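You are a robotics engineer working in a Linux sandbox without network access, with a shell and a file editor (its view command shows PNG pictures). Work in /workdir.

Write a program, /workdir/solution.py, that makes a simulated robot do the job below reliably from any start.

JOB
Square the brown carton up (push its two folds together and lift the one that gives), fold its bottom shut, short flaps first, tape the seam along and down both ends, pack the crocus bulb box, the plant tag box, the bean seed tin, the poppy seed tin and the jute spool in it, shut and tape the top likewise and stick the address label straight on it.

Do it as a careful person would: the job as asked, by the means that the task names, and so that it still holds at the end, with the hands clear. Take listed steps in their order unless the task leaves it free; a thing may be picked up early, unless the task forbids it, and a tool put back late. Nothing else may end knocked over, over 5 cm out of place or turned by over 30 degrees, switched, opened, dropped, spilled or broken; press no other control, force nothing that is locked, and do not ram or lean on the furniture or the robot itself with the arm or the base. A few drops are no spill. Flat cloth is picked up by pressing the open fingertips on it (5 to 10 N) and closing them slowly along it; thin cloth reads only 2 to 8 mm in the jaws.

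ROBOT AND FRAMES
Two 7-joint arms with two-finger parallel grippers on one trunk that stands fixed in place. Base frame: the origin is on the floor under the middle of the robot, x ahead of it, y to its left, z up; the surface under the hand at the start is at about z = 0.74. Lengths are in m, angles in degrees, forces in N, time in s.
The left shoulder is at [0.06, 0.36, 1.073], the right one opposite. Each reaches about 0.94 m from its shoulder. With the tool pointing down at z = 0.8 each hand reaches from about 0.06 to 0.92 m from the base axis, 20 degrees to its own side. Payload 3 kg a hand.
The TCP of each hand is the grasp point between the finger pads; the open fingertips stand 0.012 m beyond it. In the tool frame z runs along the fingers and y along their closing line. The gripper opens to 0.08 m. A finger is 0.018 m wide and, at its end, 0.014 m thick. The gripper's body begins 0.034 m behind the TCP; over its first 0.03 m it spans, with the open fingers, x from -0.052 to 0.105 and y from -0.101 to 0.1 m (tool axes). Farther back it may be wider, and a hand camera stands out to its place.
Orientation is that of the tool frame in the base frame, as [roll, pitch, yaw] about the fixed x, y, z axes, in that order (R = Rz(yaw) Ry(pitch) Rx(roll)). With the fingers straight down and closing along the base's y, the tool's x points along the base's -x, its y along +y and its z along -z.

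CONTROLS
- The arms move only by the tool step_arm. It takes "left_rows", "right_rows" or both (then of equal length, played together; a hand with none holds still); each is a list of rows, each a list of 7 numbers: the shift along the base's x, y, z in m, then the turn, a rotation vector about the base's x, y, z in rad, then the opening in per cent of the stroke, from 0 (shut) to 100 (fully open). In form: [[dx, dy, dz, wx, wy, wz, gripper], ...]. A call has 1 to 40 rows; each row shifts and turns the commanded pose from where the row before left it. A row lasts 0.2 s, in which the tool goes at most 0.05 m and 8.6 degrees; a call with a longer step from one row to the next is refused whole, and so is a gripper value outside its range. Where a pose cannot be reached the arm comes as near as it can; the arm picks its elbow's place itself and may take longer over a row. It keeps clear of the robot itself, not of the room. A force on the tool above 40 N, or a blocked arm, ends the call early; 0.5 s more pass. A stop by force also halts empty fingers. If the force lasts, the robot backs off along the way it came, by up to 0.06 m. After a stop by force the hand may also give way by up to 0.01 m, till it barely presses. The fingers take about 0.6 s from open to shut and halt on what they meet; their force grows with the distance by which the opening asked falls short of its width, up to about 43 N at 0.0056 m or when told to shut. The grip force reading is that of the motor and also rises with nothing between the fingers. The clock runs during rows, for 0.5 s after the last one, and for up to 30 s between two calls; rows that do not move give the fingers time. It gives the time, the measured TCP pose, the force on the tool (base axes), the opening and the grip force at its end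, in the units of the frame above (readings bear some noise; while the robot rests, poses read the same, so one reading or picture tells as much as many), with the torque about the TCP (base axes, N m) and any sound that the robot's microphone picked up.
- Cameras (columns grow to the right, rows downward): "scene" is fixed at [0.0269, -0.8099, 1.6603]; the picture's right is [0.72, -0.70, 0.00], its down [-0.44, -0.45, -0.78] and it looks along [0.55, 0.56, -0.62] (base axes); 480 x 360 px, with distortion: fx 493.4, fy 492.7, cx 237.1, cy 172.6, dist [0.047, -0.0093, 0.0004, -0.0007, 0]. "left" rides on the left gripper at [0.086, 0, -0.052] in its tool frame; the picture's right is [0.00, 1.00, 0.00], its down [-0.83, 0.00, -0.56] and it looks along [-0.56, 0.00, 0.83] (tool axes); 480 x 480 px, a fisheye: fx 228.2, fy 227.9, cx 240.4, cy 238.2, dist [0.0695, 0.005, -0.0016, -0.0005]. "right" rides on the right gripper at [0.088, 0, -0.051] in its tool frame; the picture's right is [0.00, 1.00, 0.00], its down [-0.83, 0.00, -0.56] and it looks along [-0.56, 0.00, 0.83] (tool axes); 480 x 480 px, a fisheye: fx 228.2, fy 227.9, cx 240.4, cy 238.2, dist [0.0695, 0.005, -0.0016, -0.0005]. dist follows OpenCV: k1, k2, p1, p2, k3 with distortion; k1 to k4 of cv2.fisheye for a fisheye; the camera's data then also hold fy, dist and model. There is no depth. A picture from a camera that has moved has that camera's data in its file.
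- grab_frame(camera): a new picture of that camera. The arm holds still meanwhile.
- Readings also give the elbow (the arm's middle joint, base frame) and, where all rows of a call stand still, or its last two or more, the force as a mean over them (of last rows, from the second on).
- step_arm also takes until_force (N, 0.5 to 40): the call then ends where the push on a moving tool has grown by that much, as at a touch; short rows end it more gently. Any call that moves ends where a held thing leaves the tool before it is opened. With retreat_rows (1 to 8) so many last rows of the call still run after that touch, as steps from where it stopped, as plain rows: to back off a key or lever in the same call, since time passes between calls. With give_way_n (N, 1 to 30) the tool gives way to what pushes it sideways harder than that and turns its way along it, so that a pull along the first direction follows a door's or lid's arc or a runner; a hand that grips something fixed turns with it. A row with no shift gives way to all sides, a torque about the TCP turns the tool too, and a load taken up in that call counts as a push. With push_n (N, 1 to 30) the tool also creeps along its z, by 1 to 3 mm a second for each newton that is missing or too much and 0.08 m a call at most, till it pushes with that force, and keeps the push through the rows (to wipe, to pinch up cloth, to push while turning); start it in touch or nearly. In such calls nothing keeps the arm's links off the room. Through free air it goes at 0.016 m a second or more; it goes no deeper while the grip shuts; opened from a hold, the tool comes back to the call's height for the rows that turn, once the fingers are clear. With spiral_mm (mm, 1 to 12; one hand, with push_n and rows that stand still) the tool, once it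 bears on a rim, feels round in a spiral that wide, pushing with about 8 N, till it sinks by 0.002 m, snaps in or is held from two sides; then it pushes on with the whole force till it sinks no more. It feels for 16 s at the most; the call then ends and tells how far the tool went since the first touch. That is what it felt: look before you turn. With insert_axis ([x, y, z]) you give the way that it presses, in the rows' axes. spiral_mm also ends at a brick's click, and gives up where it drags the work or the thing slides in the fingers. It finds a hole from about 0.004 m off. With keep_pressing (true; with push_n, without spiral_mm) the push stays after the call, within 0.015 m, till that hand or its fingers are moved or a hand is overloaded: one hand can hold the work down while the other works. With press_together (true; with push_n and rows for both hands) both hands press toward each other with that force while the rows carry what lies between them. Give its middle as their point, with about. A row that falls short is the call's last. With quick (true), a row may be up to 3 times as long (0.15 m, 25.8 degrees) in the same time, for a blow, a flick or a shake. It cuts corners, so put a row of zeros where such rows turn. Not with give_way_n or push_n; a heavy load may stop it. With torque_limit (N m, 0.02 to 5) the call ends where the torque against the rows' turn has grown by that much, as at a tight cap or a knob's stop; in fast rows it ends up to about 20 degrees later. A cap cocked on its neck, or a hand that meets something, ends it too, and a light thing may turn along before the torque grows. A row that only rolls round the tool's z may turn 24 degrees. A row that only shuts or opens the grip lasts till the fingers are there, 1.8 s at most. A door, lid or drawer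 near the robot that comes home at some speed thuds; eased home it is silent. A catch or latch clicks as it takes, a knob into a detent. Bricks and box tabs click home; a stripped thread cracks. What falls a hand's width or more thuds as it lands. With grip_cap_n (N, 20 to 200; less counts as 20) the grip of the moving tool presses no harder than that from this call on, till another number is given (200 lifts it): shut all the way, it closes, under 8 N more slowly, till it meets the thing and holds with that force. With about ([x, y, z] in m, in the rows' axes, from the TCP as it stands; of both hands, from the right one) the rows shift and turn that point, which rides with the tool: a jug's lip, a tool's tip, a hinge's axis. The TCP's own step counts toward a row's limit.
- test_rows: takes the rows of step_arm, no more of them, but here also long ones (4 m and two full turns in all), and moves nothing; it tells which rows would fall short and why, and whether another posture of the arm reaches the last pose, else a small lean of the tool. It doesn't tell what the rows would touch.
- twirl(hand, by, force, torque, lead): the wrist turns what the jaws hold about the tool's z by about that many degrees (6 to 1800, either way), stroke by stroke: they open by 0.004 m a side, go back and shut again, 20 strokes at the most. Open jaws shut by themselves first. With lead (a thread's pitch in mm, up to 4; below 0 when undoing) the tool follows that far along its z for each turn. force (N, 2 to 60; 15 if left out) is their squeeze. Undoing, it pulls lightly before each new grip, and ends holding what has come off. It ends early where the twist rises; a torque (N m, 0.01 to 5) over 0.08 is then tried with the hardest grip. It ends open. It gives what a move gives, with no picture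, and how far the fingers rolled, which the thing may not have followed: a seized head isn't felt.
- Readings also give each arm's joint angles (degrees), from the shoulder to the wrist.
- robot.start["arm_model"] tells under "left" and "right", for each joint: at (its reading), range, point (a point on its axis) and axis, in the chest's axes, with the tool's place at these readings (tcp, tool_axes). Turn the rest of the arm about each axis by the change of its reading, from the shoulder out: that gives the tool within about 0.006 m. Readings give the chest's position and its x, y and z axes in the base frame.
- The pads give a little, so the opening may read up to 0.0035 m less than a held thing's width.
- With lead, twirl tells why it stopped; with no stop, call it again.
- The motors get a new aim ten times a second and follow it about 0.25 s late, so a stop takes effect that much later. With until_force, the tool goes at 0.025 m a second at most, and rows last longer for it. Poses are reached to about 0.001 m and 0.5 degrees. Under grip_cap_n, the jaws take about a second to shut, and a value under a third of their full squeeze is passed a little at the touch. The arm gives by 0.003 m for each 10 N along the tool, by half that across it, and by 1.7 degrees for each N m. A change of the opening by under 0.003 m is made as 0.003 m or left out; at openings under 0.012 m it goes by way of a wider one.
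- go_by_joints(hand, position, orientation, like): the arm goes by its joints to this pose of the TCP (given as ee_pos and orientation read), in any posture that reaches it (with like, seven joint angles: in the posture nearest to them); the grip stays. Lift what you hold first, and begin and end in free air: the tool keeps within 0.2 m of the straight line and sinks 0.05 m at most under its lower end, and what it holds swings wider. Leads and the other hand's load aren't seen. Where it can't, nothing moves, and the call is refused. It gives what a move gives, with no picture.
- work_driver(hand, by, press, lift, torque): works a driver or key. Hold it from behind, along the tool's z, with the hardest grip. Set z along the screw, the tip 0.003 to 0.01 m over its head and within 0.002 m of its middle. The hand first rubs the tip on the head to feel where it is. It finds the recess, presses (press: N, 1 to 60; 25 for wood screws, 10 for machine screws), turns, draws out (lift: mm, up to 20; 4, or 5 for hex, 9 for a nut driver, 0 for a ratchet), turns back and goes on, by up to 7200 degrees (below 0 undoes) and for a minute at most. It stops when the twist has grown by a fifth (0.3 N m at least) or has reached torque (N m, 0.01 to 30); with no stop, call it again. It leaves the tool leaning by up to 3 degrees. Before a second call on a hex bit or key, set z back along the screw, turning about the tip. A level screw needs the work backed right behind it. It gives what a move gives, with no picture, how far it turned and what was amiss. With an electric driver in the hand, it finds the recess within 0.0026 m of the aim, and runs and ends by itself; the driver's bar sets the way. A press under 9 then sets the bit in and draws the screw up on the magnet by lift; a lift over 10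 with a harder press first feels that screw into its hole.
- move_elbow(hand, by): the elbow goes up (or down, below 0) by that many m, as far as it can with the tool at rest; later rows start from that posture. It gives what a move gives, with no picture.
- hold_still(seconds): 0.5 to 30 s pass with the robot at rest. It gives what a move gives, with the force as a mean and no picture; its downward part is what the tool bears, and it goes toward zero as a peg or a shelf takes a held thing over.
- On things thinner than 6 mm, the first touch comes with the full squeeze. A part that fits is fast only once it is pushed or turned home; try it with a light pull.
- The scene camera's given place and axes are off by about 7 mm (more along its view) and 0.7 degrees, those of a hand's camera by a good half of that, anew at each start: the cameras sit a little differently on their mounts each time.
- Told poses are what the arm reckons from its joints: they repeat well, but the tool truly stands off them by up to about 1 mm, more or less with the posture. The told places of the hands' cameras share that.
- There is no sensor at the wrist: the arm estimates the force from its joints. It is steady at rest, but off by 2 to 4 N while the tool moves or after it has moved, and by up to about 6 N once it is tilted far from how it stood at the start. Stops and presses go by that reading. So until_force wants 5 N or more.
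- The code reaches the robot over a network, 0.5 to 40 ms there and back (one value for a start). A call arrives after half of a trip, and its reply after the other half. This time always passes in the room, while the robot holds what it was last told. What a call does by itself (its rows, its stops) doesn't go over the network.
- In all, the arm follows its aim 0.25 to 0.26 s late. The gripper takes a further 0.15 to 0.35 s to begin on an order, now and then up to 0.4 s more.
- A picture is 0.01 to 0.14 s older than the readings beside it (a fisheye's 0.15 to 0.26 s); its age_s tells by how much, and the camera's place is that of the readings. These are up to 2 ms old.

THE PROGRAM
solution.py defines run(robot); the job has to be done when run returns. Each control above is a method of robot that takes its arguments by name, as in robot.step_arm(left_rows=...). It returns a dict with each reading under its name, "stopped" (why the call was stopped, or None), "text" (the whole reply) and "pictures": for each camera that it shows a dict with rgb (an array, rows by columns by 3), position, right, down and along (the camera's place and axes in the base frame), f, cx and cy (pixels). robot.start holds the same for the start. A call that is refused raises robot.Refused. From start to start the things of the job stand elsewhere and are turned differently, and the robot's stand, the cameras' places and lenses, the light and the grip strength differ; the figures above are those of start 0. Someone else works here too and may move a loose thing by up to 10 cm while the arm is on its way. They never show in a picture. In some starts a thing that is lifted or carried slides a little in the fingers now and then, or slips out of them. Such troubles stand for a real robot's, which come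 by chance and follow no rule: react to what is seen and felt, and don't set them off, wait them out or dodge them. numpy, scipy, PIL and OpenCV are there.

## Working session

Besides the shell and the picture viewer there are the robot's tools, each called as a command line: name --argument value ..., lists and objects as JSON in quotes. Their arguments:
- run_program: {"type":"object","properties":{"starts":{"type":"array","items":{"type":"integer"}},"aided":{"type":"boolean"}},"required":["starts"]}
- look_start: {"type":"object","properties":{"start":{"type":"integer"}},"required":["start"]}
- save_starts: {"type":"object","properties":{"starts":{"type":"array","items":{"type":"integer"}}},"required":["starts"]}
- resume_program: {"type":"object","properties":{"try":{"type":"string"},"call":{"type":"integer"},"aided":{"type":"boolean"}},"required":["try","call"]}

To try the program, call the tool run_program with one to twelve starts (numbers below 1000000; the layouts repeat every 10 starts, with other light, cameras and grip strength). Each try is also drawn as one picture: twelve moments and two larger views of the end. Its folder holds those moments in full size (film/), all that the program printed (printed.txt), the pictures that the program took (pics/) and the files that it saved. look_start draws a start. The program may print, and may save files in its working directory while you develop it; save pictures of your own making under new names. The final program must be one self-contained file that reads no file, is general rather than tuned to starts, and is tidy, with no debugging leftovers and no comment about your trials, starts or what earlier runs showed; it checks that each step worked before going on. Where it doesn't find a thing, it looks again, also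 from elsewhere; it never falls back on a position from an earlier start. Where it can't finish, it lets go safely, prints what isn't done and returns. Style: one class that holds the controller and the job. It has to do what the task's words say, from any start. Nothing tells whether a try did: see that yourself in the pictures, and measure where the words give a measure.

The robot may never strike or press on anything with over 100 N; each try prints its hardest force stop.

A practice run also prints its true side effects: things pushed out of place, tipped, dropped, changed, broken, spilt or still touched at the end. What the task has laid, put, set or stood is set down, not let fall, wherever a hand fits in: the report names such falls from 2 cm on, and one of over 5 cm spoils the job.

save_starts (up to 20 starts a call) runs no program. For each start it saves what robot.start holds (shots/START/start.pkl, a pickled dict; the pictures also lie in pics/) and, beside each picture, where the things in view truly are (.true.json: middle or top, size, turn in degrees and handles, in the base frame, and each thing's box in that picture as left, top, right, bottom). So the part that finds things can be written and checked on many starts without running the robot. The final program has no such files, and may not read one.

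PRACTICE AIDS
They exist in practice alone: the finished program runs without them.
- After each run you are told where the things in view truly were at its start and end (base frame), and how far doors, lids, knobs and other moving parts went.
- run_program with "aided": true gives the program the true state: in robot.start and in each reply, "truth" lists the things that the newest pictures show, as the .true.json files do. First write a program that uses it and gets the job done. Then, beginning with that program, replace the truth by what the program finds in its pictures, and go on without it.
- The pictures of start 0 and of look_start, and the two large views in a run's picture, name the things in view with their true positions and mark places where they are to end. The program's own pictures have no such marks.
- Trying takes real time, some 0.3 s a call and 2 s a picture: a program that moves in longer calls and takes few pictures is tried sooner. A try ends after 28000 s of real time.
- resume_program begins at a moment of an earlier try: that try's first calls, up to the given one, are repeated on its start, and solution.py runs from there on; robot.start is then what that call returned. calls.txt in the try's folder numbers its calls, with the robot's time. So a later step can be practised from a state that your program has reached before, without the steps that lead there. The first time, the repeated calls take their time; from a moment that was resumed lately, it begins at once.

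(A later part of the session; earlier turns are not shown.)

```bash
cd /workdir; cat src/a_head.py src/c_motion.py
```

```text
"""Square up, tape, pack and label a carton with two arms.

Lengths are in metres and angles in degrees. A pose is (position, rotation, opening in per cent);
a stop is a dict from hand to pose. The carton's seam points away from the robot while it is
worked on, so its short flaps are called near and far, and its long flaps left and right.
"""
import itertools
from types import SimpleNamespace

import cv2
import numpy as np
from scipy.optimize import least_squares
from scipy.spatial.transform import Rotation

LEFT, RIGHT = "left", "right"
SIDE = {LEFT: 1, RIGHT: -1}
AHEAD, ACROSS, UP = np.eye(3)
DOWN = np.diag([-1.0, 1.0, -1.0])

# The robot.
SHOULDER = {LEFT: np.array([0.06, 0.36, 1.073]), RIGHT: np.array([0.06, -0.36, 1.073])}
WRIST_BACK, WRIST_ASIDE, ARM_REACH = 0.207, 0.088, 0.706
ELBOW_OUT = [-18, 51, 56, 66, -41, 82, -133]     # the right arm reaching round the left one
TIP, HALF_FINGER, STROKE = 0.012, 0.009, 0.08
BODY = 0.034                                    # from the grasp point back to the gripper's body
HAND_BOXES = [((-0.03, -0.102, -0.10), (0.03, 0.102, -BODY)),
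              ((-0.052, -0.018, -0.085), (-0.03, 0.018, -0.045)),
              ((0.074, -0.016, -0.07), (0.106, 0.016, -0.038)),
              ((-0.055, -0.055, -0.26), (0.055, 0.055, -0.11))]

# The things.
TABLE = 0.74
LONG, WIDE, WALL, FLAP, CARD = 0.22, 0.15, 0.101, 0.075, 0.0035
HALF_TUBE = WALL / 2 + FLAP
FLAPS = ("right", "far", "left", "near")
LYING, UPRIGHT, ON_END = "lying", "upright", "on end"
GOODS = {"crocus bulb box": (0.070, 0.050, 0.040), "plant tag box": (0.085, 0.036, 0.024),
         "bean seed tin": (0.050, 0.050, 0.032), "poppy seed tin": (0.044, 0.044, 0.028),
         "jute spool": (0.044, 0.044, 0.040)}
LABEL_LONG, LABEL_WIDE, LABEL_HEIGHT = 0.114, 0.076, 0.075
GUN_GRIP_HEIGHT = 0.031
ROLLER = np.array([-0.185, -0.0325, 0.002])     # the gun's roller, in the frame of the hand on it


def sind(angle):
    return np.sin(np.radians(angle))


def cosd(angle):
    return np.cos(np.radians(angle))


def unit(vector):
    return np.asarray(vector, float) / np.linalg.norm(vector)


def wrap(angle, period=360):
    return (angle + period / 2) % period - period / 2


def steps(first, last, size):
    """Even steps of at most that size from first (left out) to last."""
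    return np.linspace(first, last, int(np.ceil(abs(last - first) / size + 1e-9)) + 1)[1:]


def about(axis, angle):
    return Rotation.from_rotvec(np.asarray(axis) * np.radians(angle)).as_matrix()


def altered(thing, **changes):
    return SimpleNamespace(**{**vars(thing), **changes})


def axes(thing):
    """The thing's place on the table, its heading, and the direction to the left of that."""
    along = np.array([cosd(thing.yaw), sind(thing.yaw), 0.0])
    return np.array([thing.x, thing.y, TABLE]), along, np.cross(UP, along)


def blend(first, last, share):
    """The first thing, moved and sheared that share of the way to the last."""
    keys = [key for key in ("x", "y", "yaw", "shear") if key in vars(first)]
    return altered(first, **{key: (1 - share) * getattr(first, key) + share * getattr(last, key)
                             for key in keys})


def pointing(fingers, camera):
    """The rotation of a hand whose fingers point one way and whose camera stands out another."""
    z = unit(fingers)
    x = unit(camera - z * (camera @ z))
    return np.column_stack([x, np.cross(z, x), z])


def leaning(toward, lean, camera):
    """The rotation of a hand that points down and leans toward a level direction."""
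    return pointing(-UP * cosd(lean) - toward * sind(lean), camera)


def tips_at(point, turn, opening):
    return point - TIP * turn[:, 2], turn, opening


def tips_on(point, normal, turn, opening):
    """The pose in which an edge of the fingertips touches a face at that point."""
    return tips_at(point + normal * HALF_FINGER * abs(turn[:, 0] @ normal), turn, opening)


def shifted(stop, by=0.0, opening=None):
    return {hand: (place + by, turn, jaw if opening is None else opening)
            for hand, (place, turn, jaw) in stop.items()}


def lean_and_spin(hand, turn):
    """Splits a rotation into a lean from the vertical and a spin within the wrist's range."""
    axis = np.cross(-UP, turn[:, 2])
    lean = axis / max(np.linalg.norm(axis), 1e-9) * np.arccos(np.clip(-turn[2, 2], -1, 1))
    rest = Rotation.from_rotvec(-lean).as_matrix() @ turn @ DOWN
    middle = -50 * SIDE[hand]
    return lean, middle + wrap(np.degrees(np.arctan2(rest[1, 0], rest[0, 0])) - middle)


def in_reach(hand, place, turn):
    arm = place - WRIST_BACK * turn[:, 2] - SHOULDER[hand]
    along = arm @ turn[:, 2]
    spin = lean_and_spin(hand, turn)[1] * -SIDE[hand]
    return (np.hypot(along, np.sqrt(arm @ arm - along ** 2) - WRIST_ASIDE) < ARM_REACH
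            and -60 <= spin <= 200)


def block(middle, *edges):
    """The corners of a block with these three edges."""
    return middle + np.array(list(itertools.product((-0.5, 0.5), repeat=3))) @ np.array(edges)


def drum(middle, axis, radius):
    """Points on the rims of a cylinder; the axis is as long as the cylinder."""
    first = unit(np.cross(axis, axis[[1, 2, 0]] * (1, 2, 3) + 1e-3))
    angles = np.arange(0, 360, 20)[:, None]
    rim = radius * (first * cosd(angles) + np.cross(unit(axis), first) * sind(angles))
    return middle + np.vstack([rim + axis / 2, rim - axis / 2])


def filled(low, high, spacing=0.012):
    """A grid of points that fills a box."""
    lines = [np.linspace(a, b, int((b - a) / spacing) + 2) for a, b in zip(low, high)]
    return np.stack(np.meshgrid(*lines), -1).reshape(-1, 3)


def hinges(carton):
    """For each flap, in the tube's own frame: the middle of its wall, its outward normal, and
    the way along the wall."""
    slant = np.array([cosd(carton.shear), sind(carton.shear), 0.0])
    walls = {"left": (slant * WIDE / 2, ACROSS, AHEAD * LONG),
             "far": (AHEAD * LONG / 2, np.cross(slant, UP), slant * WIDE)}
    walls["right"], walls["near"] = ((-middle, -out, way) for middle, out, way in walls.values())
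    return {name: (middle + out * CARD / 2, out, way) for name, (middle, out, way) in walls.items()}


def hinge_height(name):
    return WALL / 2 - (CARD if name in ("near", "far") else 0.0)


def flap_axes(out, angle, up=UP):
    """The way along a flap from its hinge, and its outer normal; 0 is upright and 90 is shut."""
    return up * cosd(angle) - out * sind(angle), out * cosd(angle) + up * sind(angle)


def carton_middle(carton):
    """The middle of the walls of an upright carton."""
    return axes(carton)[0] + UP * ((WALL + CARD) / 2 if carton.taped else HALF_TUBE)


def carton_top(carton):
    return carton_middle(carton) + UP * (WALL + CARD) / 2


def flap_hinge(carton, name):
    """The middle of an upper flap's hinge on an upright carton, and its wall's outward normal."""
    middle, out, _ = hinges(carton)[name]
    turn = about(UP, carton.yaw)
    return carton_middle(carton) + turn @ middle + UP * hinge_height(name), turn @ out


def carton_parts(carton):
    """The corners of the twelve panels."""
    panels = []
    for name, (middle, out, way) in hinges(carton).items():
        panels.append(block(middle, way, UP * WALL, out * CARD))
        for up, angle in ((UP, getattr(carton, name)), (-UP, 90 * carton.taped)):
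            along, normal = flap_axes(out, angle, up)
            panels.append(block(middle + up * hinge_height(name) + along * FLAP / 2,
                                way, along * FLAP, normal * CARD))
    tipped = {UPRIGHT: np.eye(3), LYING: about(AHEAD, 90), ON_END: about(ACROSS, -90)}
    panels = np.array(panels) @ (about(UP, carton.yaw) @ tipped[carton.stance]).T
    return list(panels + axes(carton)[0] - UP * panels[::3 if carton.stance != UPRIGHT else 1, :, 2].min())


def good_parts(good):
    foot, along, left = axes(good)
    edges = np.array([along, left, UP]) * np.array(good.size)[:, None]
    middle = foot + edges[2] / 2
    if good.axis is None:
        return [block(middle, *edges)]
    return [drum(middle, edges[good.axis], good.size[1] / 2)]


def gun_parts(gun):
    """Handle, tape roll and roller arm of the tape gun, whose place is that of the grip on it."""
    foot, along, left = axes(gun)
    middle = foot + UP * (GUN_GRIP_HEIGHT - 0.002)
    return [block(middle - along * 0.05, along * 0.135, left * 0.022, UP * 0.03),
            drum(middle + along * 0.078 + left * 0.026, UP * 0.052, 0.054),
            block(middle + along * 0.165 - left * 0.015, along * 0.07, left * 0.06, UP * 0.056)]


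def feeder_parts(label):
    foot, along, left = axes(label)
    return [block(foot + along * 0.026 + UP * LABEL_HEIGHT / 2, along * 0.118, left * 0.12,
                  UP * LABEL_HEIGHT),
            block(foot + UP * LABEL_HEIGHT, along * LABEL_LONG, left * LABEL_WIDE, UP * 0.001)]


def relief(parts, margin):
    """A function that counts the points lying under the top of a part or within a margin of it."""
    cell, corner = 0.004, np.array([0.2, -1.0])
    heights = np.full((300, 450), TABLE, np.float32)
    for part in sorted(parts, key=lambda part: part[:, 2].max()):
        outline = np.round((part[:, 1::-1] - corner[::-1]) / cell).astype(np.int32)
        cv2.fillConvexPoly(heights, cv2.convexHull(outline), float(part[:, 2].max() + 0.004))
    size = 2 * round(margin / cell) + 1
    heights = cv2.dilate(heights, cv2.getStructuringElement(cv2.MORPH_ELLIPSE, (size, size)))

    def hits(points):
        index = np.round((points[:, :2] - corner) / cell).astype(int)
        index = np.clip(index, 0, np.array(heights.shape) - 1)
        return int(np.sum(points[:, 2] < heights[index[:, 0], index[:, 1]]))
    return hits


HAND_POINTS = np.vstack([filled(*box) for box in HAND_BOXES])


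def hand_points(pose):
    place, turn, opening = pose
    gap = opening / 200 * STROKE
    finger = np.vstack([filled((-HALF_FINGER, gap, -0.012), (HALF_FINGER, gap + 0.014, TIP), 0.008),
                        filled((-HALF_FINGER, gap, -BODY), (HALF_FINGER, gap + 0.034, -0.016))])
    return place + np.vstack([HAND_POINTS, finger, finger * (1, -1, 1)]) @ turn.T


class Packer:
    """Drives both arms through the job."""

    def __init__(self, robot):
        self.robot = robot
        self.reply = robot.start
        self.aim = {hand: (*self.measured(hand), 100) for hand in SIDE}
        self.mounts = {hand: np.zeros(6) for hand in SIDE}
        self.table_edge = self.place = self.carton = self.gun = self.gun_home = self.label = None
        self.stage = 0
        self.goods = {}
        self.spots = {"near": [], "far": [], "left": [], "right": []}

    # ---------------------------------------------------------------- moving

    def measured(self, hand):
        turn = Rotation.from_euler("xyz", self.reply[hand + "_orientation"], degrees=True)
        return np.array(self.reply[hand + "_ee_pos"]), turn.as_matrix()

    def width(self, hand):
        return self.reply[hand + "_grip_width"]

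    def force(self, hand):
        return np.array(self.reply[hand + "_contact_force"])

    def here(self, *hands):
        return {hand: self.aim[hand] for hand in hands}

    def move(self, *stops, speed=0.04, turning=7.0, **options):
        """Goes straight from stop to stop, at so many metres and degrees a row. Tells whether a
        touch that was asked for ended it early, and raises RuntimeError if anything else did."""
        aim, rows = dict(self.aim), []
        hands = sorted({hand for stop in stops for hand in stop})
        for stop in stops:
            goal = {**aim, **stop}
            ways = {hand: np.r_[goal[hand][0] - aim[hand][0],
                                Rotation.from_matrix(goal[hand][1] @ aim[hand][1].T).as_rotvec()]
                    for hand in hands}
            count = max(max(np.linalg.norm(way[:3]) / speed,
                            np.degrees(np.linalg.norm(way[3:])) / turning) for way in ways.values())
            count = max(1, int(np.ceil(count - 1e-6)))
            rows += [{hand: [*map(float, ways[hand] / count), float(goal[hand][2])]
                      for hand in hands}] * count
            aim = goal
        for first in range(0, len(rows), 40):
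            batch = rows[first:first + 40]
            self.reply = self.robot.step_arm(
                **{hand + "_rows": [row[hand] for row in batch] for hand in hands}, **options)
            stopped = self.reply["stopped"]
            if stopped or "out of reach" in self.reply["text"]:
                for hand in hands:
                    self.aim[hand] = (*self.measured(hand), batch[0][hand][6])
                if stopped and "until_force" in options:
                    return True
                raise RuntimeError(f"a move ended early ({stopped or 'out of reach'})")
        self.aim = aim
        return False

    def grip(self, opening, *hands, **options):
        self.move(shifted(self.here(*hands), opening=opening), **options)

    def wait(self, seconds):
        self.reply = self.robot.hold_still(seconds=seconds)

    def swing(self, hand, pose, posture):
        """Goes to a pose in free air with the arm's joints near the given angles."""
        turn = Rotation.from_matrix(pose[1]).as_euler("xyz", degrees=True)
        self.reply = self.robot.go_by_joints(hand=hand, position=pose[0].tolist(),
                                             orientation=turn.tolist(), like=posture)
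        self.aim[hand] = (*pose[:2], self.aim[hand][2])

    def travel(self, *stops, speed=0.045):
        """Moves through free air, turning each wrist the way round that its range allows."""
        path, aim = [], dict(self.aim)
        for stop in stops:
            ends = {hand: [(pose[0], *lean_and_spin(hand, pose[1])) for pose in (aim[hand], goal)]
                    for hand, goal in stop.items()}
            count = max(max(np.linalg.norm(b[0] - a[0]) / speed,
                            (np.degrees(np.linalg.norm(b[1] - a[1])) + abs(b[2] - a[2])) / 8)
                        for a, b in ends.values())
            for share in steps(0, 1, 1 / max(count, 1)):
                path.append({})
                for hand, (a, b) in ends.items():
                    place, lean, spin = (p + share * (q - p) for p, q in zip(a, b))
                    turn = Rotation.from_rotvec(lean).as_matrix() @ about(UP, spin) @ DOWN
                    path[-1][hand] = (place, turn, stop[hand][2])
            aim.update(stop)
        self.move(*path, speed=speed, turning=8.3)

    def raised(self, stop, height):
        """The stop with each hand lifted to at least that height over the table."""
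        return {hand: (place + UP * max(0.0, TABLE + height - place[2]), turn, jaw)
                for hand, (place, turn, jaw) in stop.items()}

    def hop(self, stop, height, speed=0.045):
        """Travels to a stop by way of that height over the table."""
        self.travel(self.raised(self.here(*stop), height), self.raised(stop, height), stop,
                    speed=speed)

    def parked(self, hand):
        """A pose out of the other hand's way, from which the camera sees its side of the table."""
        return {hand: (np.array([0.64, -0.12 + 0.34 * SIDE[hand], TABLE + 0.32]), DOWN, 100)}
```

```bash
cd /workdir; cat src/d_see.py; cat dev/aid.py dev/conf.py dev/mk.py dev/show.sh
```

```text
    # ---------------------------------------------------------------- looking

    def look(self, *hands):
        return [self.robot.grab_frame(camera=hand)["pictures"][hand] for hand in hands]

    @staticmethod
    def overlook(thing, height):
        """Both hands over a thing, with their cameras looking at it from either side."""
        middle = np.clip(axes(thing)[0], (0.6, -0.21, TABLE), (0.66, 0.1, TABLE))
        return {hand: (middle + ACROSS * side * 0.12 + UP * height,
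                       pointing(-UP, ACROSS * side), 100) for hand, side in SIDE.items()}

    def survey(self):
        middle = SimpleNamespace(x=0.68, y=-0.14, yaw=0.0)
        self.hop({hand: (np.array([0.62, -0.14 + 0.2 * side, TABLE + 0.34]), DOWN, 100)
                  for hand, side in SIDE.items()}, 0.3)
        views = self.look(*SIDE)
        self.travel(self.overlook(middle, 0.34))
        views += self.look(*SIDE)
        self.find_all(views)
        self.choose_place()

    def see_carton(self, guess):
        top = max(part[:, 2].max() for part in carton_parts(guess)) - TABLE
        self.travel(self.raised(self.here(*SIDE), top + 0.04),
                    self.overlook(guess, max(0.28, top + 0.13)))
        self.carton = self.find_carton(self.look(*SIDE), guess)

    def see_gun(self):
        self.gun = self.find_gun(self.look(RIGHT))

    def see_good(self, name, hand):
        self.goods[name] = self.find_good(self.look(hand), name)

    def see_label(self):
        self.label = self.find_label(self.look(RIGHT))



# ======================================================================= development hooks
import builtins, pickle, base64, sys, traceback, time, json
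np.set_printoptions(precision=4, suppress=True, linewidth=200)
_print = builtins.print
def log(*a):
    with open('log.txt', 'a') as f: _print(*a, file=f)
def print(*a):
    _print(*a); log('PRINT', *a)
def short(t):
    if t is None: return 'None'
    return ' '.join('%s=%s' % (k, ('%.4f' % v if k in 'xy' else '%.1f' % v) if isinstance(v, float) else v) for k, v in vars(t).items() if k not in ('size',))

class Spy:
    def __init__(s, robot, n):
        s.r = robot; s.start = robot.start; s.Refused = robot.Refused; s.n = n; s.T = {}; s.fresh = {}; s.npic = 0
        s.note(robot.start)
    def note(s, o):
        for e in o.get('truth') or []:
            k = e['name'].replace('brown carton ', ''); s.T[k] = e; s.fresh[k] = e
    def __getattr__(s, name):
        f = getattr(s.r, name)
        def call(**k):
            o = f(**k); s.n += 1
            st = [x.name for x in traceback.extract_stack()[:-1] if x.name not in ('move', 'travel', 'hop', 'grip', 'wait', 'swing', '<listcomp>', 'call')]
            fr = [x for x in traceback.extract_stack()[:-1] if x.name not in ('move', 'travel', 'hop', 'grip', 'wait', 'swing', '<listcomp>', 'call')][-1]
            if name == 'grab_frame':
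                s.note(o); return o
            s.fresh = {}
            extra = [l for l in o['text'].split('\n') if l and not any(l.startswith(x) for x in ('time', 'left_', 'right_', 'chest', 'left joints', 'right joints', 'stops so far'))]
            hs = [h for h in SIDE if h + '_rows' in k or k.get('hand') == h]
            log('  %d %s:%d t%.0f' % (s.n, fr.name, fr.lineno, o['time']), ' | '.join('%s %s F%s w%.1f j%s' % (h[0], np.round(np.array(o[h + '_ee_pos']) * 1000).astype(int).tolist(), np.round(o[h + '_contact_force']).astype(int).tolist(), o[h + '_grip_width'] * 1000, [round(x) for x in o[h + '_joint angles']]) for h in hs).replace(', ', ','), '!! %s' % extra if extra else '')
            return o
        return call

def truth_carton(F, guess):
    wall = dict(right='back', left='front', far='right' if guess.taped else 'left', near='left' if guess.taped else 'right')
    if guess.stance == LYING: wall = dict(right='front', left='back', far='right', near='left')
    end = 'top' if guess.taped else 'bottom'
    c = altered(guess)
    for n in FLAPS:
        e = F.get('%s %s flap' % (wall[n], end))
        if e: setattr(c, n, float(e['now']))
    sh = [F[k]['now'] for k in ('left wall', 'right wall') if k in F] + [180 - F[k]['now'] for k in ('back wall',) if k in F]
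    if sh: c.shear = float(180 - sh[0] if c.taped else sh[0])
    obs = []
    for i, n in enumerate(hinges(c)):
        for j, k in enumerate(('brown carton' if wall[n] == 'front' else wall[n] + ' wall', '%s %s flap' % (wall[n], end))):
            if k in F: obs.append((3 * i + j, np.array(F[k]['centre'])))
    if len(obs) < 2: return None, None
    def res(v):
        P = carton_parts(altered(c, x=v[0], y=v[1], yaw=v[2]))
        return np.concatenate([P[i].mean(0) - p for i, p in obs])
    r = least_squares(res, [c.x, c.y, c.yaw], x_scale=[0.01, 0.01, 5])
    return altered(c, x=float(r.x[0]), y=float(r.x[1]), yaw=float(r.x[2])), np.abs(r.fun).max()

def truth_good(e, name):
    size = GOODS[name]; axis = None if name.endswith('box') else 2
    if e['tilt'] > 20: log('   TILTED', name, e)
    return SimpleNamespace(x=e['centre'][0], y=e['centre'][1], yaw=float(e['yaw']), size=size, axis=axis)
def truth_gun(e):
    h = e['handles'][0]; a = float(e['yaw'])
    return SimpleNamespace(x=h[0] + 0.052 * cosd(a), y=h[1] + 0.052 * sind(a), yaw=a)
def truth_label(e):
    return SimpleNamespace(x=e['centre'][0], y=e['centre'][1], yaw=float(wrap(e['yaw'] + 90, 180)))

class Aided(Packer):
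    def peek(s, tag='', cams=('scene',)):
        s.robot.fresh = {}
        for c in cams: s.robot.grab_frame(camera=c)
        c, e = truth_carton(s.robot.fresh, s.carton)
        log('PEEK', tag, short(c).replace('stance=upright taped=', 'T'), 'res %s' % (e and round(e, 4)), 'tilt', s.robot.fresh.get('brown carton', {}).get('tilt'), [np.round(s.force(h), 1).tolist() for h in SIDE]); return c
    def keep(s, kind, views, **k):
        s.robot.npic += 1
        vs = [{**v, 'rgb': cv2.imencode('.png', np.ascontiguousarray(v['rgb']))[1].tobytes()} for v in views]
        with open('see_%03d_%s.pkl' % (s.robot.n, kind), 'wb') as f: pickle.dump(dict(kind=kind, views=vs, T=s.robot.T, fresh=s.robot.fresh, **k), f)
    def need(s, *names):
        if any(n not in s.robot.fresh for n in names): s.robot.grab_frame(camera='scene')
        for n in names:
            if n not in s.robot.fresh: log('   STALE', n)
    def find_all(s, views):
        T = s.robot.T
        for y in (-0.55, -0.45, -0.65):
            if 'green tape gun' not in T or 'address label' not in T:
                s.travel({RIGHT: (np.array([0.66, y, 1.02]), DOWN, 100)}); s.look(RIGHT)
        for y in (0.1, -0.05):
            if any(n not in T for n in GOODS):
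                s.travel({LEFT: (np.array([0.72, y, 1.05]), DOWN, 100), **s.parked(RIGHT)}); s.look(LEFT)
        s.carton, e = truth_carton(T, SimpleNamespace(x=0.66, y=-0.15, yaw=float(T['inside']['yaw']), shear=2.0, stance=LYING, taped=False, **dict.fromkeys(FLAPS, 0.0)))
        s.goods = {n: truth_good(T[n], n) for n in GOODS}
        s.gun = s.gun_home = truth_gun(T['green tape gun']); s.label = truth_label(T['address label'])
        s.table_edge = 0.558 if abs(s.carton.x - EDGE8[0]) + abs(s.carton.y - EDGE8[1]) < 0.02 else 0.515
        log('SURVEY', short(s.carton), 'edge', s.table_edge, '\n  gun', short(s.gun), '\n  label', short(s.label))
        s.keep('all', views, carton=s.carton)
    def find_carton(s, views, guess):
        c, e = truth_carton(s.robot.fresh, guess)
        if c is None or e > 0.004:
            s.robot.grab_frame(camera='scene'); c, e = truth_carton(s.robot.fresh, guess)
        log('SEE', short(c), 'res %.4f' % e, ' off %.1f %.1f %.1f' % ((c.x - guess.x) * 1000, (c.y - guess.y) * 1000, c.yaw - guess.yaw))
        s.keep('carton', views, guess=guess, carton=c)
        for n, g in list(s.goods.items()):
            if n in s.robot.fresh:
                t = truth_good(s.robot.fresh[n], n); d = np.hypot(t.x - g.x, t.y - g.y)
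                if d > 0.003: log('   MOVED', n, '%.3f' % d); s.goods[n] = t
        if e > 0.015: raise SystemExit('carton is not as modelled')
        return c
    def find_gun(s, views):
        s.need('green tape gun'); g = truth_gun(s.robot.T['green tape gun']); log('SEE gun', short(g), 'was', short(s.gun)); s.keep('gun', views, guess=s.gun, gun=g); return g
    def find_good(s, views, name):
        s.need(name); g = truth_good(s.robot.T[name], name); log('SEE', name, short(g), 'was', short(s.goods[name])); s.keep('good', views, name=name, guess=s.goods[name], good=g); return g
    def find_label(s, views):
        s.need('address label'); g = truth_label(s.robot.T['address label']); log('SEE label', short(g), 'was', short(s.label)); s.keep('label', views, guess=s.label, label=g); return g

def checkpointed(name):
    f = getattr(Packer, name)
    def g(s, *a, **k):
        if not getattr(s, '_depth', 0):
            state = {k: v for k, v in vars(s).items() if k not in ('robot', 'reply')}
            with open('state_%03d.pkl' % s.robot.n, 'wb') as fh: pickle.dump(state, fh)
            log('STEP', name, 'call', s.robot.n)
        s._depth = getattr(s, '_depth', 0) + 1
        try: return f(s, *a, **k)
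        finally: s._depth -= 1
    g.__name__ = name; g.__doc__ = f.__doc__
    setattr(Aided, name, g)
for _n in STEPS: checkpointed(_n)

def run(robot):
    p = Aided(Spy(robot, RESUME_CALL))
    if RESUME: vars(p).update(pickle.loads(base64.b64decode(RESUME)))
    if RESUME: PATCH(p)
    try: p.work()
    except BaseException as e:
        log('EXC', ''.join(traceback.format_exception(e)[-4:]))
        for c in ('scene', 'left', 'right'): p.robot.grab_frame(camera=c)
    log('END', p.robot.n)
EDGE8 = (0.753, -0.151)
STEPS = 'survey open_tube stand_up square_tube fold_short_flaps fold_long_flaps tape_seam tip_on_end tip_upright spread_long_flaps pack_one stick_label'.split()
def PATCH(p):
    p.place.yaw = -16.0
"""mk.py [final | RUN CALL]: builds solution.py"""
import sys, glob, base64, os
os.chdir('/workdir')
src = ''.join(open(f).read() for f in sorted(glob.glob('src/*.py')))
if sys.argv[1:] != ['final']:
    state, call = None, 0
    if len(sys.argv) > 2:
        call = int(sys.argv[2]); state = base64.b64encode(open(glob.glob('runs/%s*/state_%03d.pkl' % (sys.argv[1], call))[0], 'rb').read())
    src += '\nRESUME, RESUME_CALL = %r, %d\n' % (state, call) + open('dev/conf.py').read() + open('dev/aid.py').read()
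    if os.environ.get('EXP'): src += open('dev/exp.py').read()
open('solution.py', 'w').write(src)
compile(src, 'solution.py', 'exec')
#!/bin/bash
# show.sh [RUN] [pattern]: log of a run (default: newest), without call lines unless pattern given
r=$(ls -td /workdir/runs/${1}*/ | head -1); echo $r
if [ -z "$2" ]; then grep -v '^  [0-9]' $r/log.txt | cut -c1-${W:-200}; grep '!!' $r/log.txt | cut -c1-300; else grep -E "$2" $r/log.txt | cut -c1-${W:-200}; fi
```

```bash
cd /workdir; cat src/e_job.py
```

```text
    # ---------------------------------------------------------------- choosing places

    def surroundings(self, but=None):
        parts = gun_parts(self.gun) + feeder_parts(self.label)
        for name, good in self.goods.items():
            if name != but:
                parts += good_parts(good)
        return parts

    def clearest(self, places, points_at):
        """Of these places, in order of liking, the one where the points stay clearest of things."""
        reliefs = [relief(self.surroundings(), margin) for margin in (0.004, 0.012, 0.024)]
        return min(places, key=lambda place: [hits(points_at(place)) for hits in reliefs])

    @staticmethod
    def footprint(thing, low, high):
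        return (axes(thing)[0] + UP * 0.002
                + filled((*low, 0), (*high, 0)) @ about(UP, thing.yaw).T)

    def choose_place(self):
        """Where the carton is worked on: on the table, clear of things, in reach of both arms."""
        x = max(0.64, self.table_edge + 0.10)
        y = -0.14 + 1.3 * (x - 0.64)
        places = [SimpleNamespace(x=x, y=y + aside, yaw=-16.0)
                  for aside in (0, 0.02, -0.02, 0.04, 0.06, -0.04, 0.08)]
        self.place = self.clearest(places, lambda place: self.footprint(place, (-0.14, -0.09),
                                                                        (0.14, 0.09)))

    def off_place(self, carton):
        return (np.hypot(carton.x - self.place.x, carton.y - self.place.y) > 0.025
                or abs(carton.yaw - self.place.yaw) > 8)

    # ---------------------------------------------------------------- squaring up

    def slide_blank(self):
        """Slides the flat carton, under both hands, to where its folds are free to take."""
        blank = self.carton

        def pressing(at, height=0.004):
            foot, along, _ = axes(at)
            return {hand: tips_at(foot - along * side * 0.12 + UP * height,
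                                  pointing(-UP, -along * side), 100) for hand, side in SIDE.items()}

        def room(at):
            poses = [pose for angle in (2, 46, 55) for pose in self.on_folds(at, angle, -0.008).values()]
            return np.vstack([self.footprint(at, (-0.185, -0.125), (0.185, 0.125)),
                              *map(hand_points, poses)])

        x = max(0.645, self.table_edge + 0.12)
        places = [altered(blank, x=x + ahead, y=-0.17 + aside, yaw=-85.0)
                  for ahead in (0, 0.03) for aside in sorted(np.arange(-9, 10) / 100, key=abs)]
        if abs(blank.x - x) < 0.04 and abs(blank.y + 0.17) < 0.09 and abs(blank.yaw + 85) < 9:
            places.insert(0, blank)
        goal = self.clearest(places, room)
        if goal is blank:
            return
        self.hop(pressing(blank, 0.04), 0.25)
        self.move(pressing(blank), speed=0.008)
        self.move(*(pressing(blend(blank, goal, share)) for share in steps(0, 1, 0.2)),
                  speed=0.012, turning=3)
        self.move(pressing(goal, 0.03), speed=0.01)
        self.see_carton(goal)

    @staticmethod
    def on_folds(tube, angle, squeeze):
        """Both hands at the folds of a lying tube that they have sheared to that angle. They lean
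        back as the walls rise, and the left one climbs to keep its camera off the table."""
        foot, along, _ = axes(tube)
        right_fold = foot + along * (LONG + WIDE * cosd(tube.shear)) / 2
        left_fold = right_fold - along * (LONG + WIDE * cosd(angle))

        turn = leaning(-along, np.interp(angle, (35, 55, 70, 100), (0, 24, 28, 52)), -along)
        height = np.interp(angle, (35, 55, 66, 78, 100), (0.002, 0.010, 0.013, 0.028, 0.053))
        push = squeeze - CARD * sind(angle) + max(0, height - 0.004) * cosd(angle) / sind(angle)
        left = (left_fold + along * push + UP * height - turn @ (-HALF_FINGER, 0, TIP), turn, 70)

        turn = leaning(along, np.interp(angle, (28, 62), (0, 25)), along)
        contact = (right_fold + along * (CARD * sind(angle) - squeeze)
                   + UP * (0.005 + WIDE * sind(angle - 2)))
        depth = min(0.012, 0.003 + 0.045 * sind(angle))
        return {LEFT: left, RIGHT: (contact - turn @ (-HALF_FINGER, 0, TIP - depth), turn, 70)}

    def open_tube(self):
        """Pushes the folds together, lifts the right one, and bends the creases past square."""
        if self.carton.shear < 10:
            self.slide_blank()
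        tube = self.carton
        first = max(2.0, tube.shear)

        def at(angle):
            return self.on_folds(tube, angle, np.interp(angle, (15, 25, 55), (0.0125, 0.006, 0.002)))

        ready = self.on_folds(tube, first, -0.008)
        self.hop(shifted(ready, UP * 0.08), 0.25)
        self.move(ready, speed=0.015)
        self.move(at(first), *map(at, steps(first, max(first, 15), 2)), speed=0.005)
        self.move(*map(at, steps(max(first, 15), 100, 4)), speed=0.012, turning=4)
        self.wait(5)
        self.move(*(self.on_folds(tube, angle, -0.001) for angle in steps(100, 46, 5)),
                  self.on_folds(tube, 46, -0.012), speed=0.014, turning=5)
        foot, along, _ = axes(tube)
        x, y, _ = foot + along * (0.03 + WIDE * (cosd(tube.shear) - cosd(46)) / 2)
        self.see_carton(altered(tube, x=x, y=y, shear=46.0))

    def stand_up(self):
        """Pinches the upper bottom flap and tips the tube onto its top end."""
        tube = self.carton
        foot, along, ahead = axes(tube)
        depth = WIDE * sind(tube.shear) + 2 * CARD
        pivot = foot + ahead * HALF_TUBE
        pinch = foot - ahead * (HALF_TUBE - 0.012) + UP * (depth - CARD / 2)
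        fingers = (ahead * cosd(25) - along * sind(25)) * cosd(6) - UP * sind(6)
        turn = pointing(fingers, np.cross(UP, fingers))
        back = foot + ahead * (self.place.x - tube.x - depth / 2) - pivot

        def tipped(angle, lift=0.003):
            return {RIGHT: (pivot + back * sind(angle) + about(-along, angle) @ (pinch - pivot)
                            + UP * lift, about(-along, angle * 87 / 90) @ turn, 0)}

        taking = {RIGHT: (pinch, turn, 60)}
        self.travel({**self.parked(LEFT), RIGHT: (np.array([0.48, -0.36, 1.05]), DOWN, 60)},
                    shifted(taking, UP * 0.12 - fingers * 0.07), shifted(taking, -fingers * 0.05))
        self.move(taking, speed=0.012)
        self.grip(0, RIGHT)
        self.move(*map(tipped, steps(0, 90, 4)), tipped(90, -0.001), speed=0.02, turning=4.1)
        self.grip(35, RIGHT)
        self.move(shifted(self.here(RIGHT), UP * 0.05), speed=0.02)
        x, y, _ = pivot + back + ahead * depth / 2
        self.see_carton(altered(tube, stance=UPRIGHT, x=x, y=y, yaw=tube.yaw + 180))

    @staticmethod
    def pinch_pose(carton, name, camera, offset, lean, opening):
        """A hand on the edge of a flap, off its middle and leaning toward the camera's side."""
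        hinge, out = flap_hinge(carton, name)
        along, _ = flap_axes(out, getattr(carton, name))
        return (hinge + camera * offset + along * (FLAP - 0.012),
                pointing(-along * cosd(lean) - camera * sind(lean), camera), opening)

    def square_tube(self):
        """Holds both long flaps, shears the walls until they stay square, turns the tube into its
        place, and bends these flaps outward so that the short ones can be reached."""
        tube = self.carton
        end = 1 if tube.yaw > 45 else -1

        def holding(at, lift=0.0, opening=0):
            along = axes(at)[1]
            lean = np.interp(0.134 + end * WIDE * cosd(at.shear), (0.04, 0.13), (33, 0))
            if end > 0 and at.shear <= 90:
                leans = {LEFT: np.interp(at.yaw, (0, 70), (-10, 0)), RIGHT: 0}
            else:
                leans = {LEFT: lean, RIGHT: lean}
            return shifted({hand: self.pinch_pose(at, hand, along * side * end, 0.067, leans[hand], opening)
                            for hand, side in SIDE.items()}, UP * lift)

        def sheared(first, last):
            return [holding(altered(square, shear=angle), 0.003) for angle in steps(first, last, 6)]

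        def spread(angle):
            return altered(placed, left=angle, right=angle)

        square = altered(tube, shear=90.0, left=0.0, right=0.0)
        placed = altered(square, **vars(self.place))
        self.hop(holding(tube, 0.05, 35), 0.33)
        self.move(holding(tube, 0, 35), speed=0.015)
        self.grip(0, LEFT, RIGHT)
        self.move(*sheared(tube.shear, 134), speed=0.012)
        self.wait(25)
        self.move(*sheared(134, 90), speed=0.012)
        self.move(*(holding(blend(square, placed, share), 0.003) for share in steps(0, 1, 0.06)),
                  holding(placed), speed=0.02)
        self.move(*(holding(spread(angle)) for angle in steps(0, -62, 5)), speed=0.012, turning=5)
        self.wait(5)
        self.move(*(holding(spread(angle)) for angle in steps(-62, -35, 5)), speed=0.012, turning=5)
        self.grip(40, LEFT, RIGHT)
        self.move({hand: (place - turn[:, 2] * 0.04, turn, jaw)
                   for hand, (place, turn, jaw) in self.aim.items()}, speed=0.02)
        self.see_carton(spread(-33.0))

    # ---------------------------------------------------------------- folding

    @staticmethod
    def push_pose(carton, name, angle, radius, lean, opening, gap=0.0, face=1):
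        """A hand whose fingertips push a flap on its outer face, or on its inner one (-1)."""
        hinge, out = flap_hinge(carton, name)
        along, normal = flap_axes(out, angle)
        point = hinge + along * radius + face * normal * (CARD / 2 + gap)
        return tips_on(point, face * normal, leaning(out, lean, out), opening)

    def fold_short_flaps(self):
        """Folds both short flaps in at once, and holds them past shut until they stay down."""
        carton = self.carton
        first = min(carton.near, carton.far)

        def at(angle, gap=0.0):
            radius = np.interp(angle, (80, 125), (0.058, 0.038))
            lean = np.interp(angle, (0, 70, 125), (0, 14, 6))
            return {hand: self.push_pose(carton, name, angle, radius, lean, 0, gap)
                    for hand, name in ((LEFT, "near"), (RIGHT, "far"))}

        above = self.raised(at(first, 0.018), carton_top(carton)[2] - TABLE + 0.16)
        self.swing(RIGHT, above[RIGHT], ELBOW_OUT)
        self.travel(above)
        self.move(at(first, 0.018), speed=0.025)
        self.move(*map(at, [first, *steps(first, 135, 8)]), speed=0.01)
        self.peek('pressed')
        self.wait(28)
        self.move(*map(at, steps(135, 80, 10)), speed=0.01)
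        self.see_carton(altered(carton, near=86.0, far=86.0))

    def fold_long_flaps(self):
        """Folds both long flaps over the short ones, and holds them shut until they lean in."""
        carton = self.carton
        first = min(carton.left, carton.right)

        def at(angle, gap=0.0):
            lean = np.interp(angle, (-78, -25, 90), (80, 35, 35))
            return {hand: self.push_pose(carton, hand, angle, 0.055, lean, 80, gap) for hand in SIDE}

        ready = at(first, 0.014)
        self.hop({hand: (place + axes(carton)[2] * SIDE[hand] * 0.04, turn, jaw)
                  for hand, (place, turn, jaw) in ready.items()}, carton_top(carton)[2] - TABLE + 0.12)
        self.move(ready, speed=0.015)
        self.move(*map(at, [first, *steps(first, 0, 8)]), speed=0.009, turning=6); self.peek(0)
        self.move(*map(at, steps(0, 20, 8)), speed=0.009, turning=6); self.peek(20)
        self.move(*map(at, steps(20, 90, 8)), at(90, -0.004), speed=0.009, turning=6); self.peek(90)
        self.wait(28)
        self.move(*map(at, steps(90, 45, 8)), speed=0.01)
        self.see_carton(altered(carton, left=60.0, right=60.0))

    # ---------------------------------------------------------------- taping

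    def gun_grip(self, gun, opening):
        return {RIGHT: (axes(gun)[0] + UP * GUN_GRIP_HEIGHT, about(UP, gun.yaw) @ DOWN, opening)}

    def take_gun(self):
        self.hop(shifted(self.gun_grip(self.gun, 100), UP * 0.2), 0.25)
        self.see_gun()
        taking = self.gun_grip(self.gun, 65)
        self.travel(shifted(taking, UP * 0.07))
        self.move(taking, speed=0.015)
        self.grip(0, RIGHT, grip_cap_n=200)
        if not 0.018 < self.width(RIGHT) < 0.027:
            raise RuntimeError("the tape gun's handle is not in the fingers")
        self.move(shifted(self.here(RIGHT), UP * 0.04), speed=0.012)

    def return_gun(self):
        laying = self.gun_grip(self.gun_home, 0)
        self.travel(shifted(laying, UP * 0.27), shifted(laying, UP * 0.03), speed=0.03)
        self.move(laying, speed=0.006)
        self.grip(65, RIGHT)
        self.move(shifted(self.here(RIGHT), UP * 0.1), speed=0.025)
        self.gun = self.gun_home

    def hold_aside(self, carton, ahead):
        """The left hand presses on the left rim of the shut carton, out of the seam's way."""
        _, along, left = axes(carton)
        holding = {LEFT: tips_on(carton_top(carton) + left * 0.06 + along * ahead - UP * 0.0055,
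                                 UP, leaning(left, 45, left), 70)}
        self.travel(shifted(holding, left * 0.06 + UP * 0.07), shifted(holding, UP * 0.03))
        self.move(holding, speed=0.007)

    def let_go_aside(self, carton):
        self.move(shifted(self.here(LEFT), UP * 0.03), speed=0.008)
        self.travel(shifted(self.here(LEFT), axes(carton)[2] * 0.1 + UP * 0.06), self.parked(LEFT))

    def tape_seam(self):
        """Runs the gun up the far end, along the seam and down the near end, and cuts the tape."""
        carton = self.carton
        _, along, left = axes(carton)
        top, end = carton_top(carton), LONG / 2 + CARD

        def roller(ahead, height, slope, aside=0.0):
            turn = pointing(left, UP * sind(slope) - along * cosd(slope))
            return {RIGHT: (top + along * ahead + left * aside + UP * height - turn @ ROLLER, turn, 0)}

        holding = {LEFT: tips_on(top - along * 0.085 - UP * 0.0055, UP, leaning(-along, 20, -along), 35)}
        self.travel(shifted(holding, UP * 0.09))
        self.move(holding, speed=0.007)
        self.peek('held')
        self.take_gun()
        self.travel(self.raised(self.here(RIGHT), 0.3), roller(0.12, 0.1, 70, -0.15),
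                    roller(end + 0.035, 0.05, 95), speed=0.03)
        self.move(roller(end + 0.03, -0.052, 100), speed=0.02)
        self.move(roller(end + 0.007, -0.052, 100), speed=0.004)
        self.move(roller(end + 0.007, 0.0, 100),
                  *(roller(end + 0.007 * cosd(a), 0.0105 * sind(a), 100 - a / 3) for a in (30, 60, 90)),
                  speed=0.005)
        self.move(roller(0.04, 0.0105, 70), speed=0.008)
        self.move(shifted(self.here(LEFT), UP * 0.04), speed=0.008)
        self.move(shifted(self.here(LEFT), left * 0.15 + UP * 0.02))
        self.hold_aside(carton, 0.0)
        self.move(roller(-0.04, 0.0095, 60), roller(-end, 0.008, 40), speed=0.01)
        self.move(*(roller(-end - 0.006 * sind(a), 0.008 * cosd(a), 40 - a / 6) for a in (30, 60, 90)),
                  speed=0.005)
        self.move(roller(-end - 0.006, -0.03, 25), speed=0.005)
        self.move(roller(-end - 0.006, -0.062, 25), speed=0.005)
        self.move(roller(-end - 0.008, -0.062, 50), speed=0.005, turning=4)
        if "snap" not in self.reply["text"]:
            print("the tape was not heard to part")
        self.move(roller(-end - 0.04, -0.062, 52), speed=0.008)
        self.move(roller(-end - 0.04, 0.06, 70), speed=0.02)
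        self.let_go_aside(carton)
        self.return_gun()
        self.see_carton(altered(carton, **dict.fromkeys(FLAPS, 90.0)))

    # ---------------------------------------------------------------- turning over

    def quarter_turn(self, first, last, opening, squeeze):
        """Takes the carton between the fingertips and tips it away from the robot by a quarter
        turn. First and last tell where it is held: ahead of its place, and over the table."""
        carton, goal = self.carton, altered(self.carton, **vars(self.place))

        def holding(share, gap, lift=0.0):
            foot, along, left = axes(blend(carton, goal, share))
            angle = 90 * share
            point = (foot + along * (first[0] + share * (last[0] - first[0]))
                     + UP * (first[1] * cosd(angle) + last[1] * sind(angle) + lift))
            camera = about(left, angle - 90) @ UP
            return {hand: tips_at(point + left * side * (WIDE / 2 + CARD + gap),
                                  pointing(-left * side, camera), opening)
                    for hand, side in SIDE.items()}

        self.travel(holding(0, 0.07, 0.14), holding(0, 0.03))
        self.move(holding(0, -squeeze), speed=0.006)
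        self.move(*(holding(share, -squeeze, 0.008) for share in [0, *steps(0, 1, 1 / 18)]),
                  speed=0.014, turning=5.1)
        self.move(holding(1, -squeeze), speed=0.004)
        self.move(holding(1, 0.03), speed=0.008)
        self.travel(holding(1, 0.07, 0.14))
        return goal

    def tip_on_end(self):
        goal = self.quarter_turn((0.0, 0.15), (0.03, LONG / 2 + CARD), 25, 0.006)
        self.see_carton(altered(goal, stance=ON_END, taped=True, x=goal.x + 0.03 + HALF_TUBE - 0.15 + 0.0,
                                **dict.fromkeys(FLAPS, 0.0)))

    def tip_upright(self):
        goal = self.quarter_turn((-0.085, 0.155), (0.155 - LONG / 2 - CARD, 0.085 + (WALL + CARD) / 2),
                                 60, 0.010)
        self.see_carton(altered(goal, stance=UPRIGHT))

    # ---------------------------------------------------------------- packing

    def spread_long_flaps(self):
        """Bends the long top flaps right down, so that they stay out of the hand's way."""
        carton = self.carton
        first = max(carton.left, carton.right)

        def at(angle, gap=0.0):
            return {hand: self.push_pose(carton, hand, angle, 0.058, 20, 70, gap, face=-1) for hand in SIDE}

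        self.hop(shifted(at(first, 0.009), UP * 0.04), 0.26)
        self.move(at(first, 0.009), speed=0.01)
        self.move(*map(at, [*steps(first, -148, 10), *steps(-148, -50, 12)]), speed=0.012)
        self.see_carton(altered(carton, left=-77.0, right=-77.0))

    def shift_carton(self, goal):
        """Moves the open carton over the table by its two short flaps."""
        carton = self.carton

        def holding(at, lift=0.0, opening=0):
            left = axes(at)[2]
            return shifted({hand: self.pinch_pose(at, name, left * SIDE[hand], 0.055, 0, opening)
                            for hand, name in ((LEFT, "near"), (RIGHT, "far"))}, UP * lift)

        self.hop(holding(carton, 0.05, 35), 0.26)
        self.move(holding(carton, 0, 35), speed=0.015)
        self.grip(0, LEFT, RIGHT, grip_cap_n=200)
        self.move(*(holding(blend(carton, goal, share), 0.003) for share in [0, *steps(0, 1, 0.25)]),
                  holding(goal), speed=0.012, turning=3)
        self.grip(35, LEFT, RIGHT)
        self.move(holding(goal, 0.05, 35), speed=0.02)
        self.see_carton(goal)

    @staticmethod
    def grasps(good):
        """Ways to take a good from above, each with its cost, its pose, and the good's corners in
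        the frame of the hand that has it."""
        foot, along, _ = axes(good)
        if good.axis == 2:
            ways = [(spin, 0, good.size[1], 0.0) for spin in range(0, 360, 15)]
        else:
            ways = [(good.yaw + quarter * 90, askew, good.size[1 - quarter % 2], 3.0 * (quarter % 2))
                    for quarter in range(4) for askew in (0, 14, -14, 26, -26)]
        depth = good.size[2] / 2 - 0.006 if good.axis == 0 else 0.0
        for (spin, askew, width, cost), tilt in itertools.product(ways, (0, 12, -12, 24, -24, 36, -36)):
            needed = width * cosd(askew) + 0.02 * abs(sind(askew)) + abs(askew) * 0.0004
            if needed > STROKE - 0.008:
                continue
            square, turn = (about(UP, spin + off) @ DOWN @ about(ACROSS, tilt) for off in (0, askew))
            place = foot + UP * (good.size[2] - depth - abs(tilt) * 0.0001)
            place[:2] -= 0.005 * turn[:2, 2]
            if good.axis is None and not tilt and not askew:
                place += turn[:, 0] * 0.010
            opening = min(100, (needed + 0.024) / STROKE * 100)
            yield (cost + abs(tilt) / 8 + abs(askew) / 5 + 0.3 * turn[0, 0], (place, turn, opening),
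                   (good_parts(good)[0] - place) @ square)

    def free_spots(self, name):
        """The boxes go to the ends and two round things to the sides; the third round thing shares
        the far end with the flat box."""
        if name.endswith("box"):
            return ["near" if name.startswith("crocus") else "far"]
        return [spot for spot in ("left", "right", "far")
                if all(other.endswith("box") for other, _ in self.spots[spot])]

    def delivery(self, carton, hand, spot, corners):
        """The lowest pose in which a hand can hold a good over its spot in the carton."""
        foot, along, left = axes(carton)
        out = {"near": -along, "far": along, "left": left, "right": -left}[spot]
        if spot in ("near", "far"):
            turn, room, farthest, lowest = pointing(-UP, -out), LONG / 2, 0.048, 0.074
        else:
            turn, room, farthest, lowest = leaning(-out, 15, left * SIDE[hand]), WIDE / 2, 0.04, 0.058
        points = corners @ turn.T
        under = 2 * CARD + sum(height for _, height in self.spots[spot])
        return (foot + out * min(farthest, room - 0.008 - max(points @ out))
                + UP * max(lowest, under + 0.002 - min(points[:, 2])), turn, 0)

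    def plan_pick(self, carton, names, hands, margin):
        """The easiest way to pack one of these goods with the carton standing there, or None."""
        plans = []
        for name in names:
            hits = relief(self.surroundings(but=name) + carton_parts(carton), margin)
            for hand, (cost, pose, corners) in itertools.product(hands, self.grasps(self.goods[name])):
                if not all(in_reach(hand, pose[0] + UP * lift, pose[1]) for lift in (0, 0.2)):
                    continue
                for spot in self.free_spots(name):
                    place, turn, _ = self.delivery(carton, hand, spot, corners)
                    if all(in_reach(hand, place + UP * lift, turn) for lift in (0, 0.17)):
                        plans.append((cost, name, hand, pose, corners, spot, hits))
                        break
        for cost, name, hand, pose, corners, spot, hits in sorted(plans, key=lambda plan: plan[0]):
            if not hits(hand_points(pose)):
                return SimpleNamespace(name=name, hand=hand, pose=pose, corners=corners, spot=spot)
        return None

    def plan_packing(self):
        """The next pick, and where the carton has to stand for it."""
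        carton = self.carton
        hits = relief(self.surroundings(), 0.008)
        stands = [altered(carton, x=self.place.x, y=self.place.y + aside, yaw=self.place.yaw)
                  for aside in (0, 0.04, -0.05, 0.08, -0.09, -0.13)]
        stands = [carton] + [stand for stand in stands if not any(
            hits(self.footprint(blend(carton, stand, share), (-0.115, -0.08), (0.115, 0.08)))
            for share in (0.5, 1))]
        for margin, stand in itertools.product((0.012, 0.004), stands):
            plan = self.plan_pick(stand, self.goods, SIDE, margin)
            if plan:
                return stand, plan
        raise RuntimeError("no hand can get at the " + " or the ".join(self.goods))

    def pack_one(self):
        stand, plan = self.plan_packing()
        if stand is not self.carton:
            self.shift_carton(stand)
            return
        hand, name = plan.hand, plan.name
        other = LEFT if hand == RIGHT else RIGHT
        self.hop({**self.parked(other), **self.raised({hand: (*plan.pose[:2], 100)}, 0.245)}, 0.245)
        self.see_good(name, hand)
        plan = (self.plan_pick(stand, [name], [hand], 0.008)
                or self.plan_pick(stand, [name], [hand], 0.0))
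        if not plan:
            return
        taking = {hand: plan.pose}
        self.hop(shifted(taking, UP * 0.06), 0.245)
        self.move(taking, speed=0.015)
        self.grip(0, hand, grip_cap_n=20)
        width = self.width(hand)
        if width < 0.015:
            raise RuntimeError(f"the {name} is not in the fingers")
        laying = {hand: self.delivery(stand, hand, plan.spot, plan.corners)}
        self.move(shifted(self.here(hand), UP * 0.04), speed=0.015)
        self.hop(self.raised(laying, 0.23), 0.245, speed=0.035)
        self.move(shifted(laying, UP * 0.06), speed=0.02)
        self.move(laying, speed=0.008)
        self.grip((width + 0.011) / STROKE * 100, hand)
        self.spots[plan.spot].append((name, self.goods.pop(name).size[2]))
        self.move(self.raised(self.here(hand), 0.245), speed=0.025)
        self.see_carton(stand)

    # ---------------------------------------------------------------- labelling

    def take_label(self):
        """Pinches the end of the label that stands out from its feeder, and peels it off."""
        def pinching(back, lift, pitch, opening):
            foot, along, left = axes(self.label)
            point = foot - along * (LABEL_LONG / 2 - 0.016 + back) + UP * (LABEL_HEIGHT + lift)
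            return {RIGHT: tips_at(point, leaning(-along, 90 - pitch, -left), opening)}

        self.hop({**self.parked(LEFT), **pinching(0.07, 0.15, 60, 100)}, 0.25)
        self.see_label()
        self.travel(pinching(0.04, 0.04, 42, 32), pinching(0.035, 0, 36, 32), speed=0.02)
        self.move(pinching(0, 0, 36, 32), speed=0.008)
        self.move(pinching(0, 0.007, 36, 14), speed=0.003)
        self.move(pinching(0, 0.013, 36, 0), pinching(0, 0.013, 36, 0), speed=0.003, grip_cap_n=200)
        self.move(pinching(-0.01, 0.06, 36, 0), speed=0.006)
        self.move(pinching(-0.01, 0.14, 40, 0), speed=0.012)

    def stick_label(self):
        """Lays the label along the seam, far edge first, frees the finger and presses it down."""
        carton = self.carton
        _, along, left = axes(carton)
        top = carton_top(carton)

        def laying(slope, lift=0.0, back=0.0, opening=0):
            point = (top + along * (LABEL_LONG / 2 - 0.005 - back) + UP * (0.001 + lift)
                     + 0.076 * (UP * sind(slope) - along * cosd(slope)) + 0.022 * unit(UP - along))
            return {RIGHT: tips_at(point, leaning(-along, 45, -left), opening)}

        self.take_label()
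        self.travel(laying(55, 0.06), speed=0.025)
        self.move(laying(55), speed=0.01)
        self.move(*map(laying, steps(55, 0, 9)), laying(0, -0.002), speed=0.007)
        self.hold_aside(carton, 0.05)
        self.move(laying(0, 0.003, 0, 12))
        self.move(laying(0, 0.003, 0.03, 12), laying(0, 0.04, 0.05, 12), speed=0.004)
        self.let_go_aside(carton)
        for ahead in (0.038, 0.0, -0.038):
            pressing = {RIGHT: tips_at(top + along * ahead - UP * 0.004, pointing(-UP, -along), 40)}
            self.hop(shifted(pressing, UP * 0.025), top[2] - TABLE + 0.05)
            self.move(pressing, speed=0.007)
        self.see_carton(carton)

    # ---------------------------------------------------------------- the job

    def pack(self):
        while self.goods:
            self.pack_one()
        if self.off_place(self.carton):
            self.shift_carton(altered(self.carton, **vars(self.place)))

    def work(self):
        stages = [self.survey, self.open_tube, self.stand_up, self.square_tube,
                  self.fold_short_flaps, self.fold_long_flaps, self.tape_seam,
                  self.tip_on_end, self.tip_upright, self.spread_long_flaps, self.pack,
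                  self.fold_short_flaps, self.fold_long_flaps, self.tape_seam, self.stick_label]
        while self.stage < len(stages):
            stages[self.stage]()
            self.stage += 1


def run(robot):
    Packer(robot).work()
```

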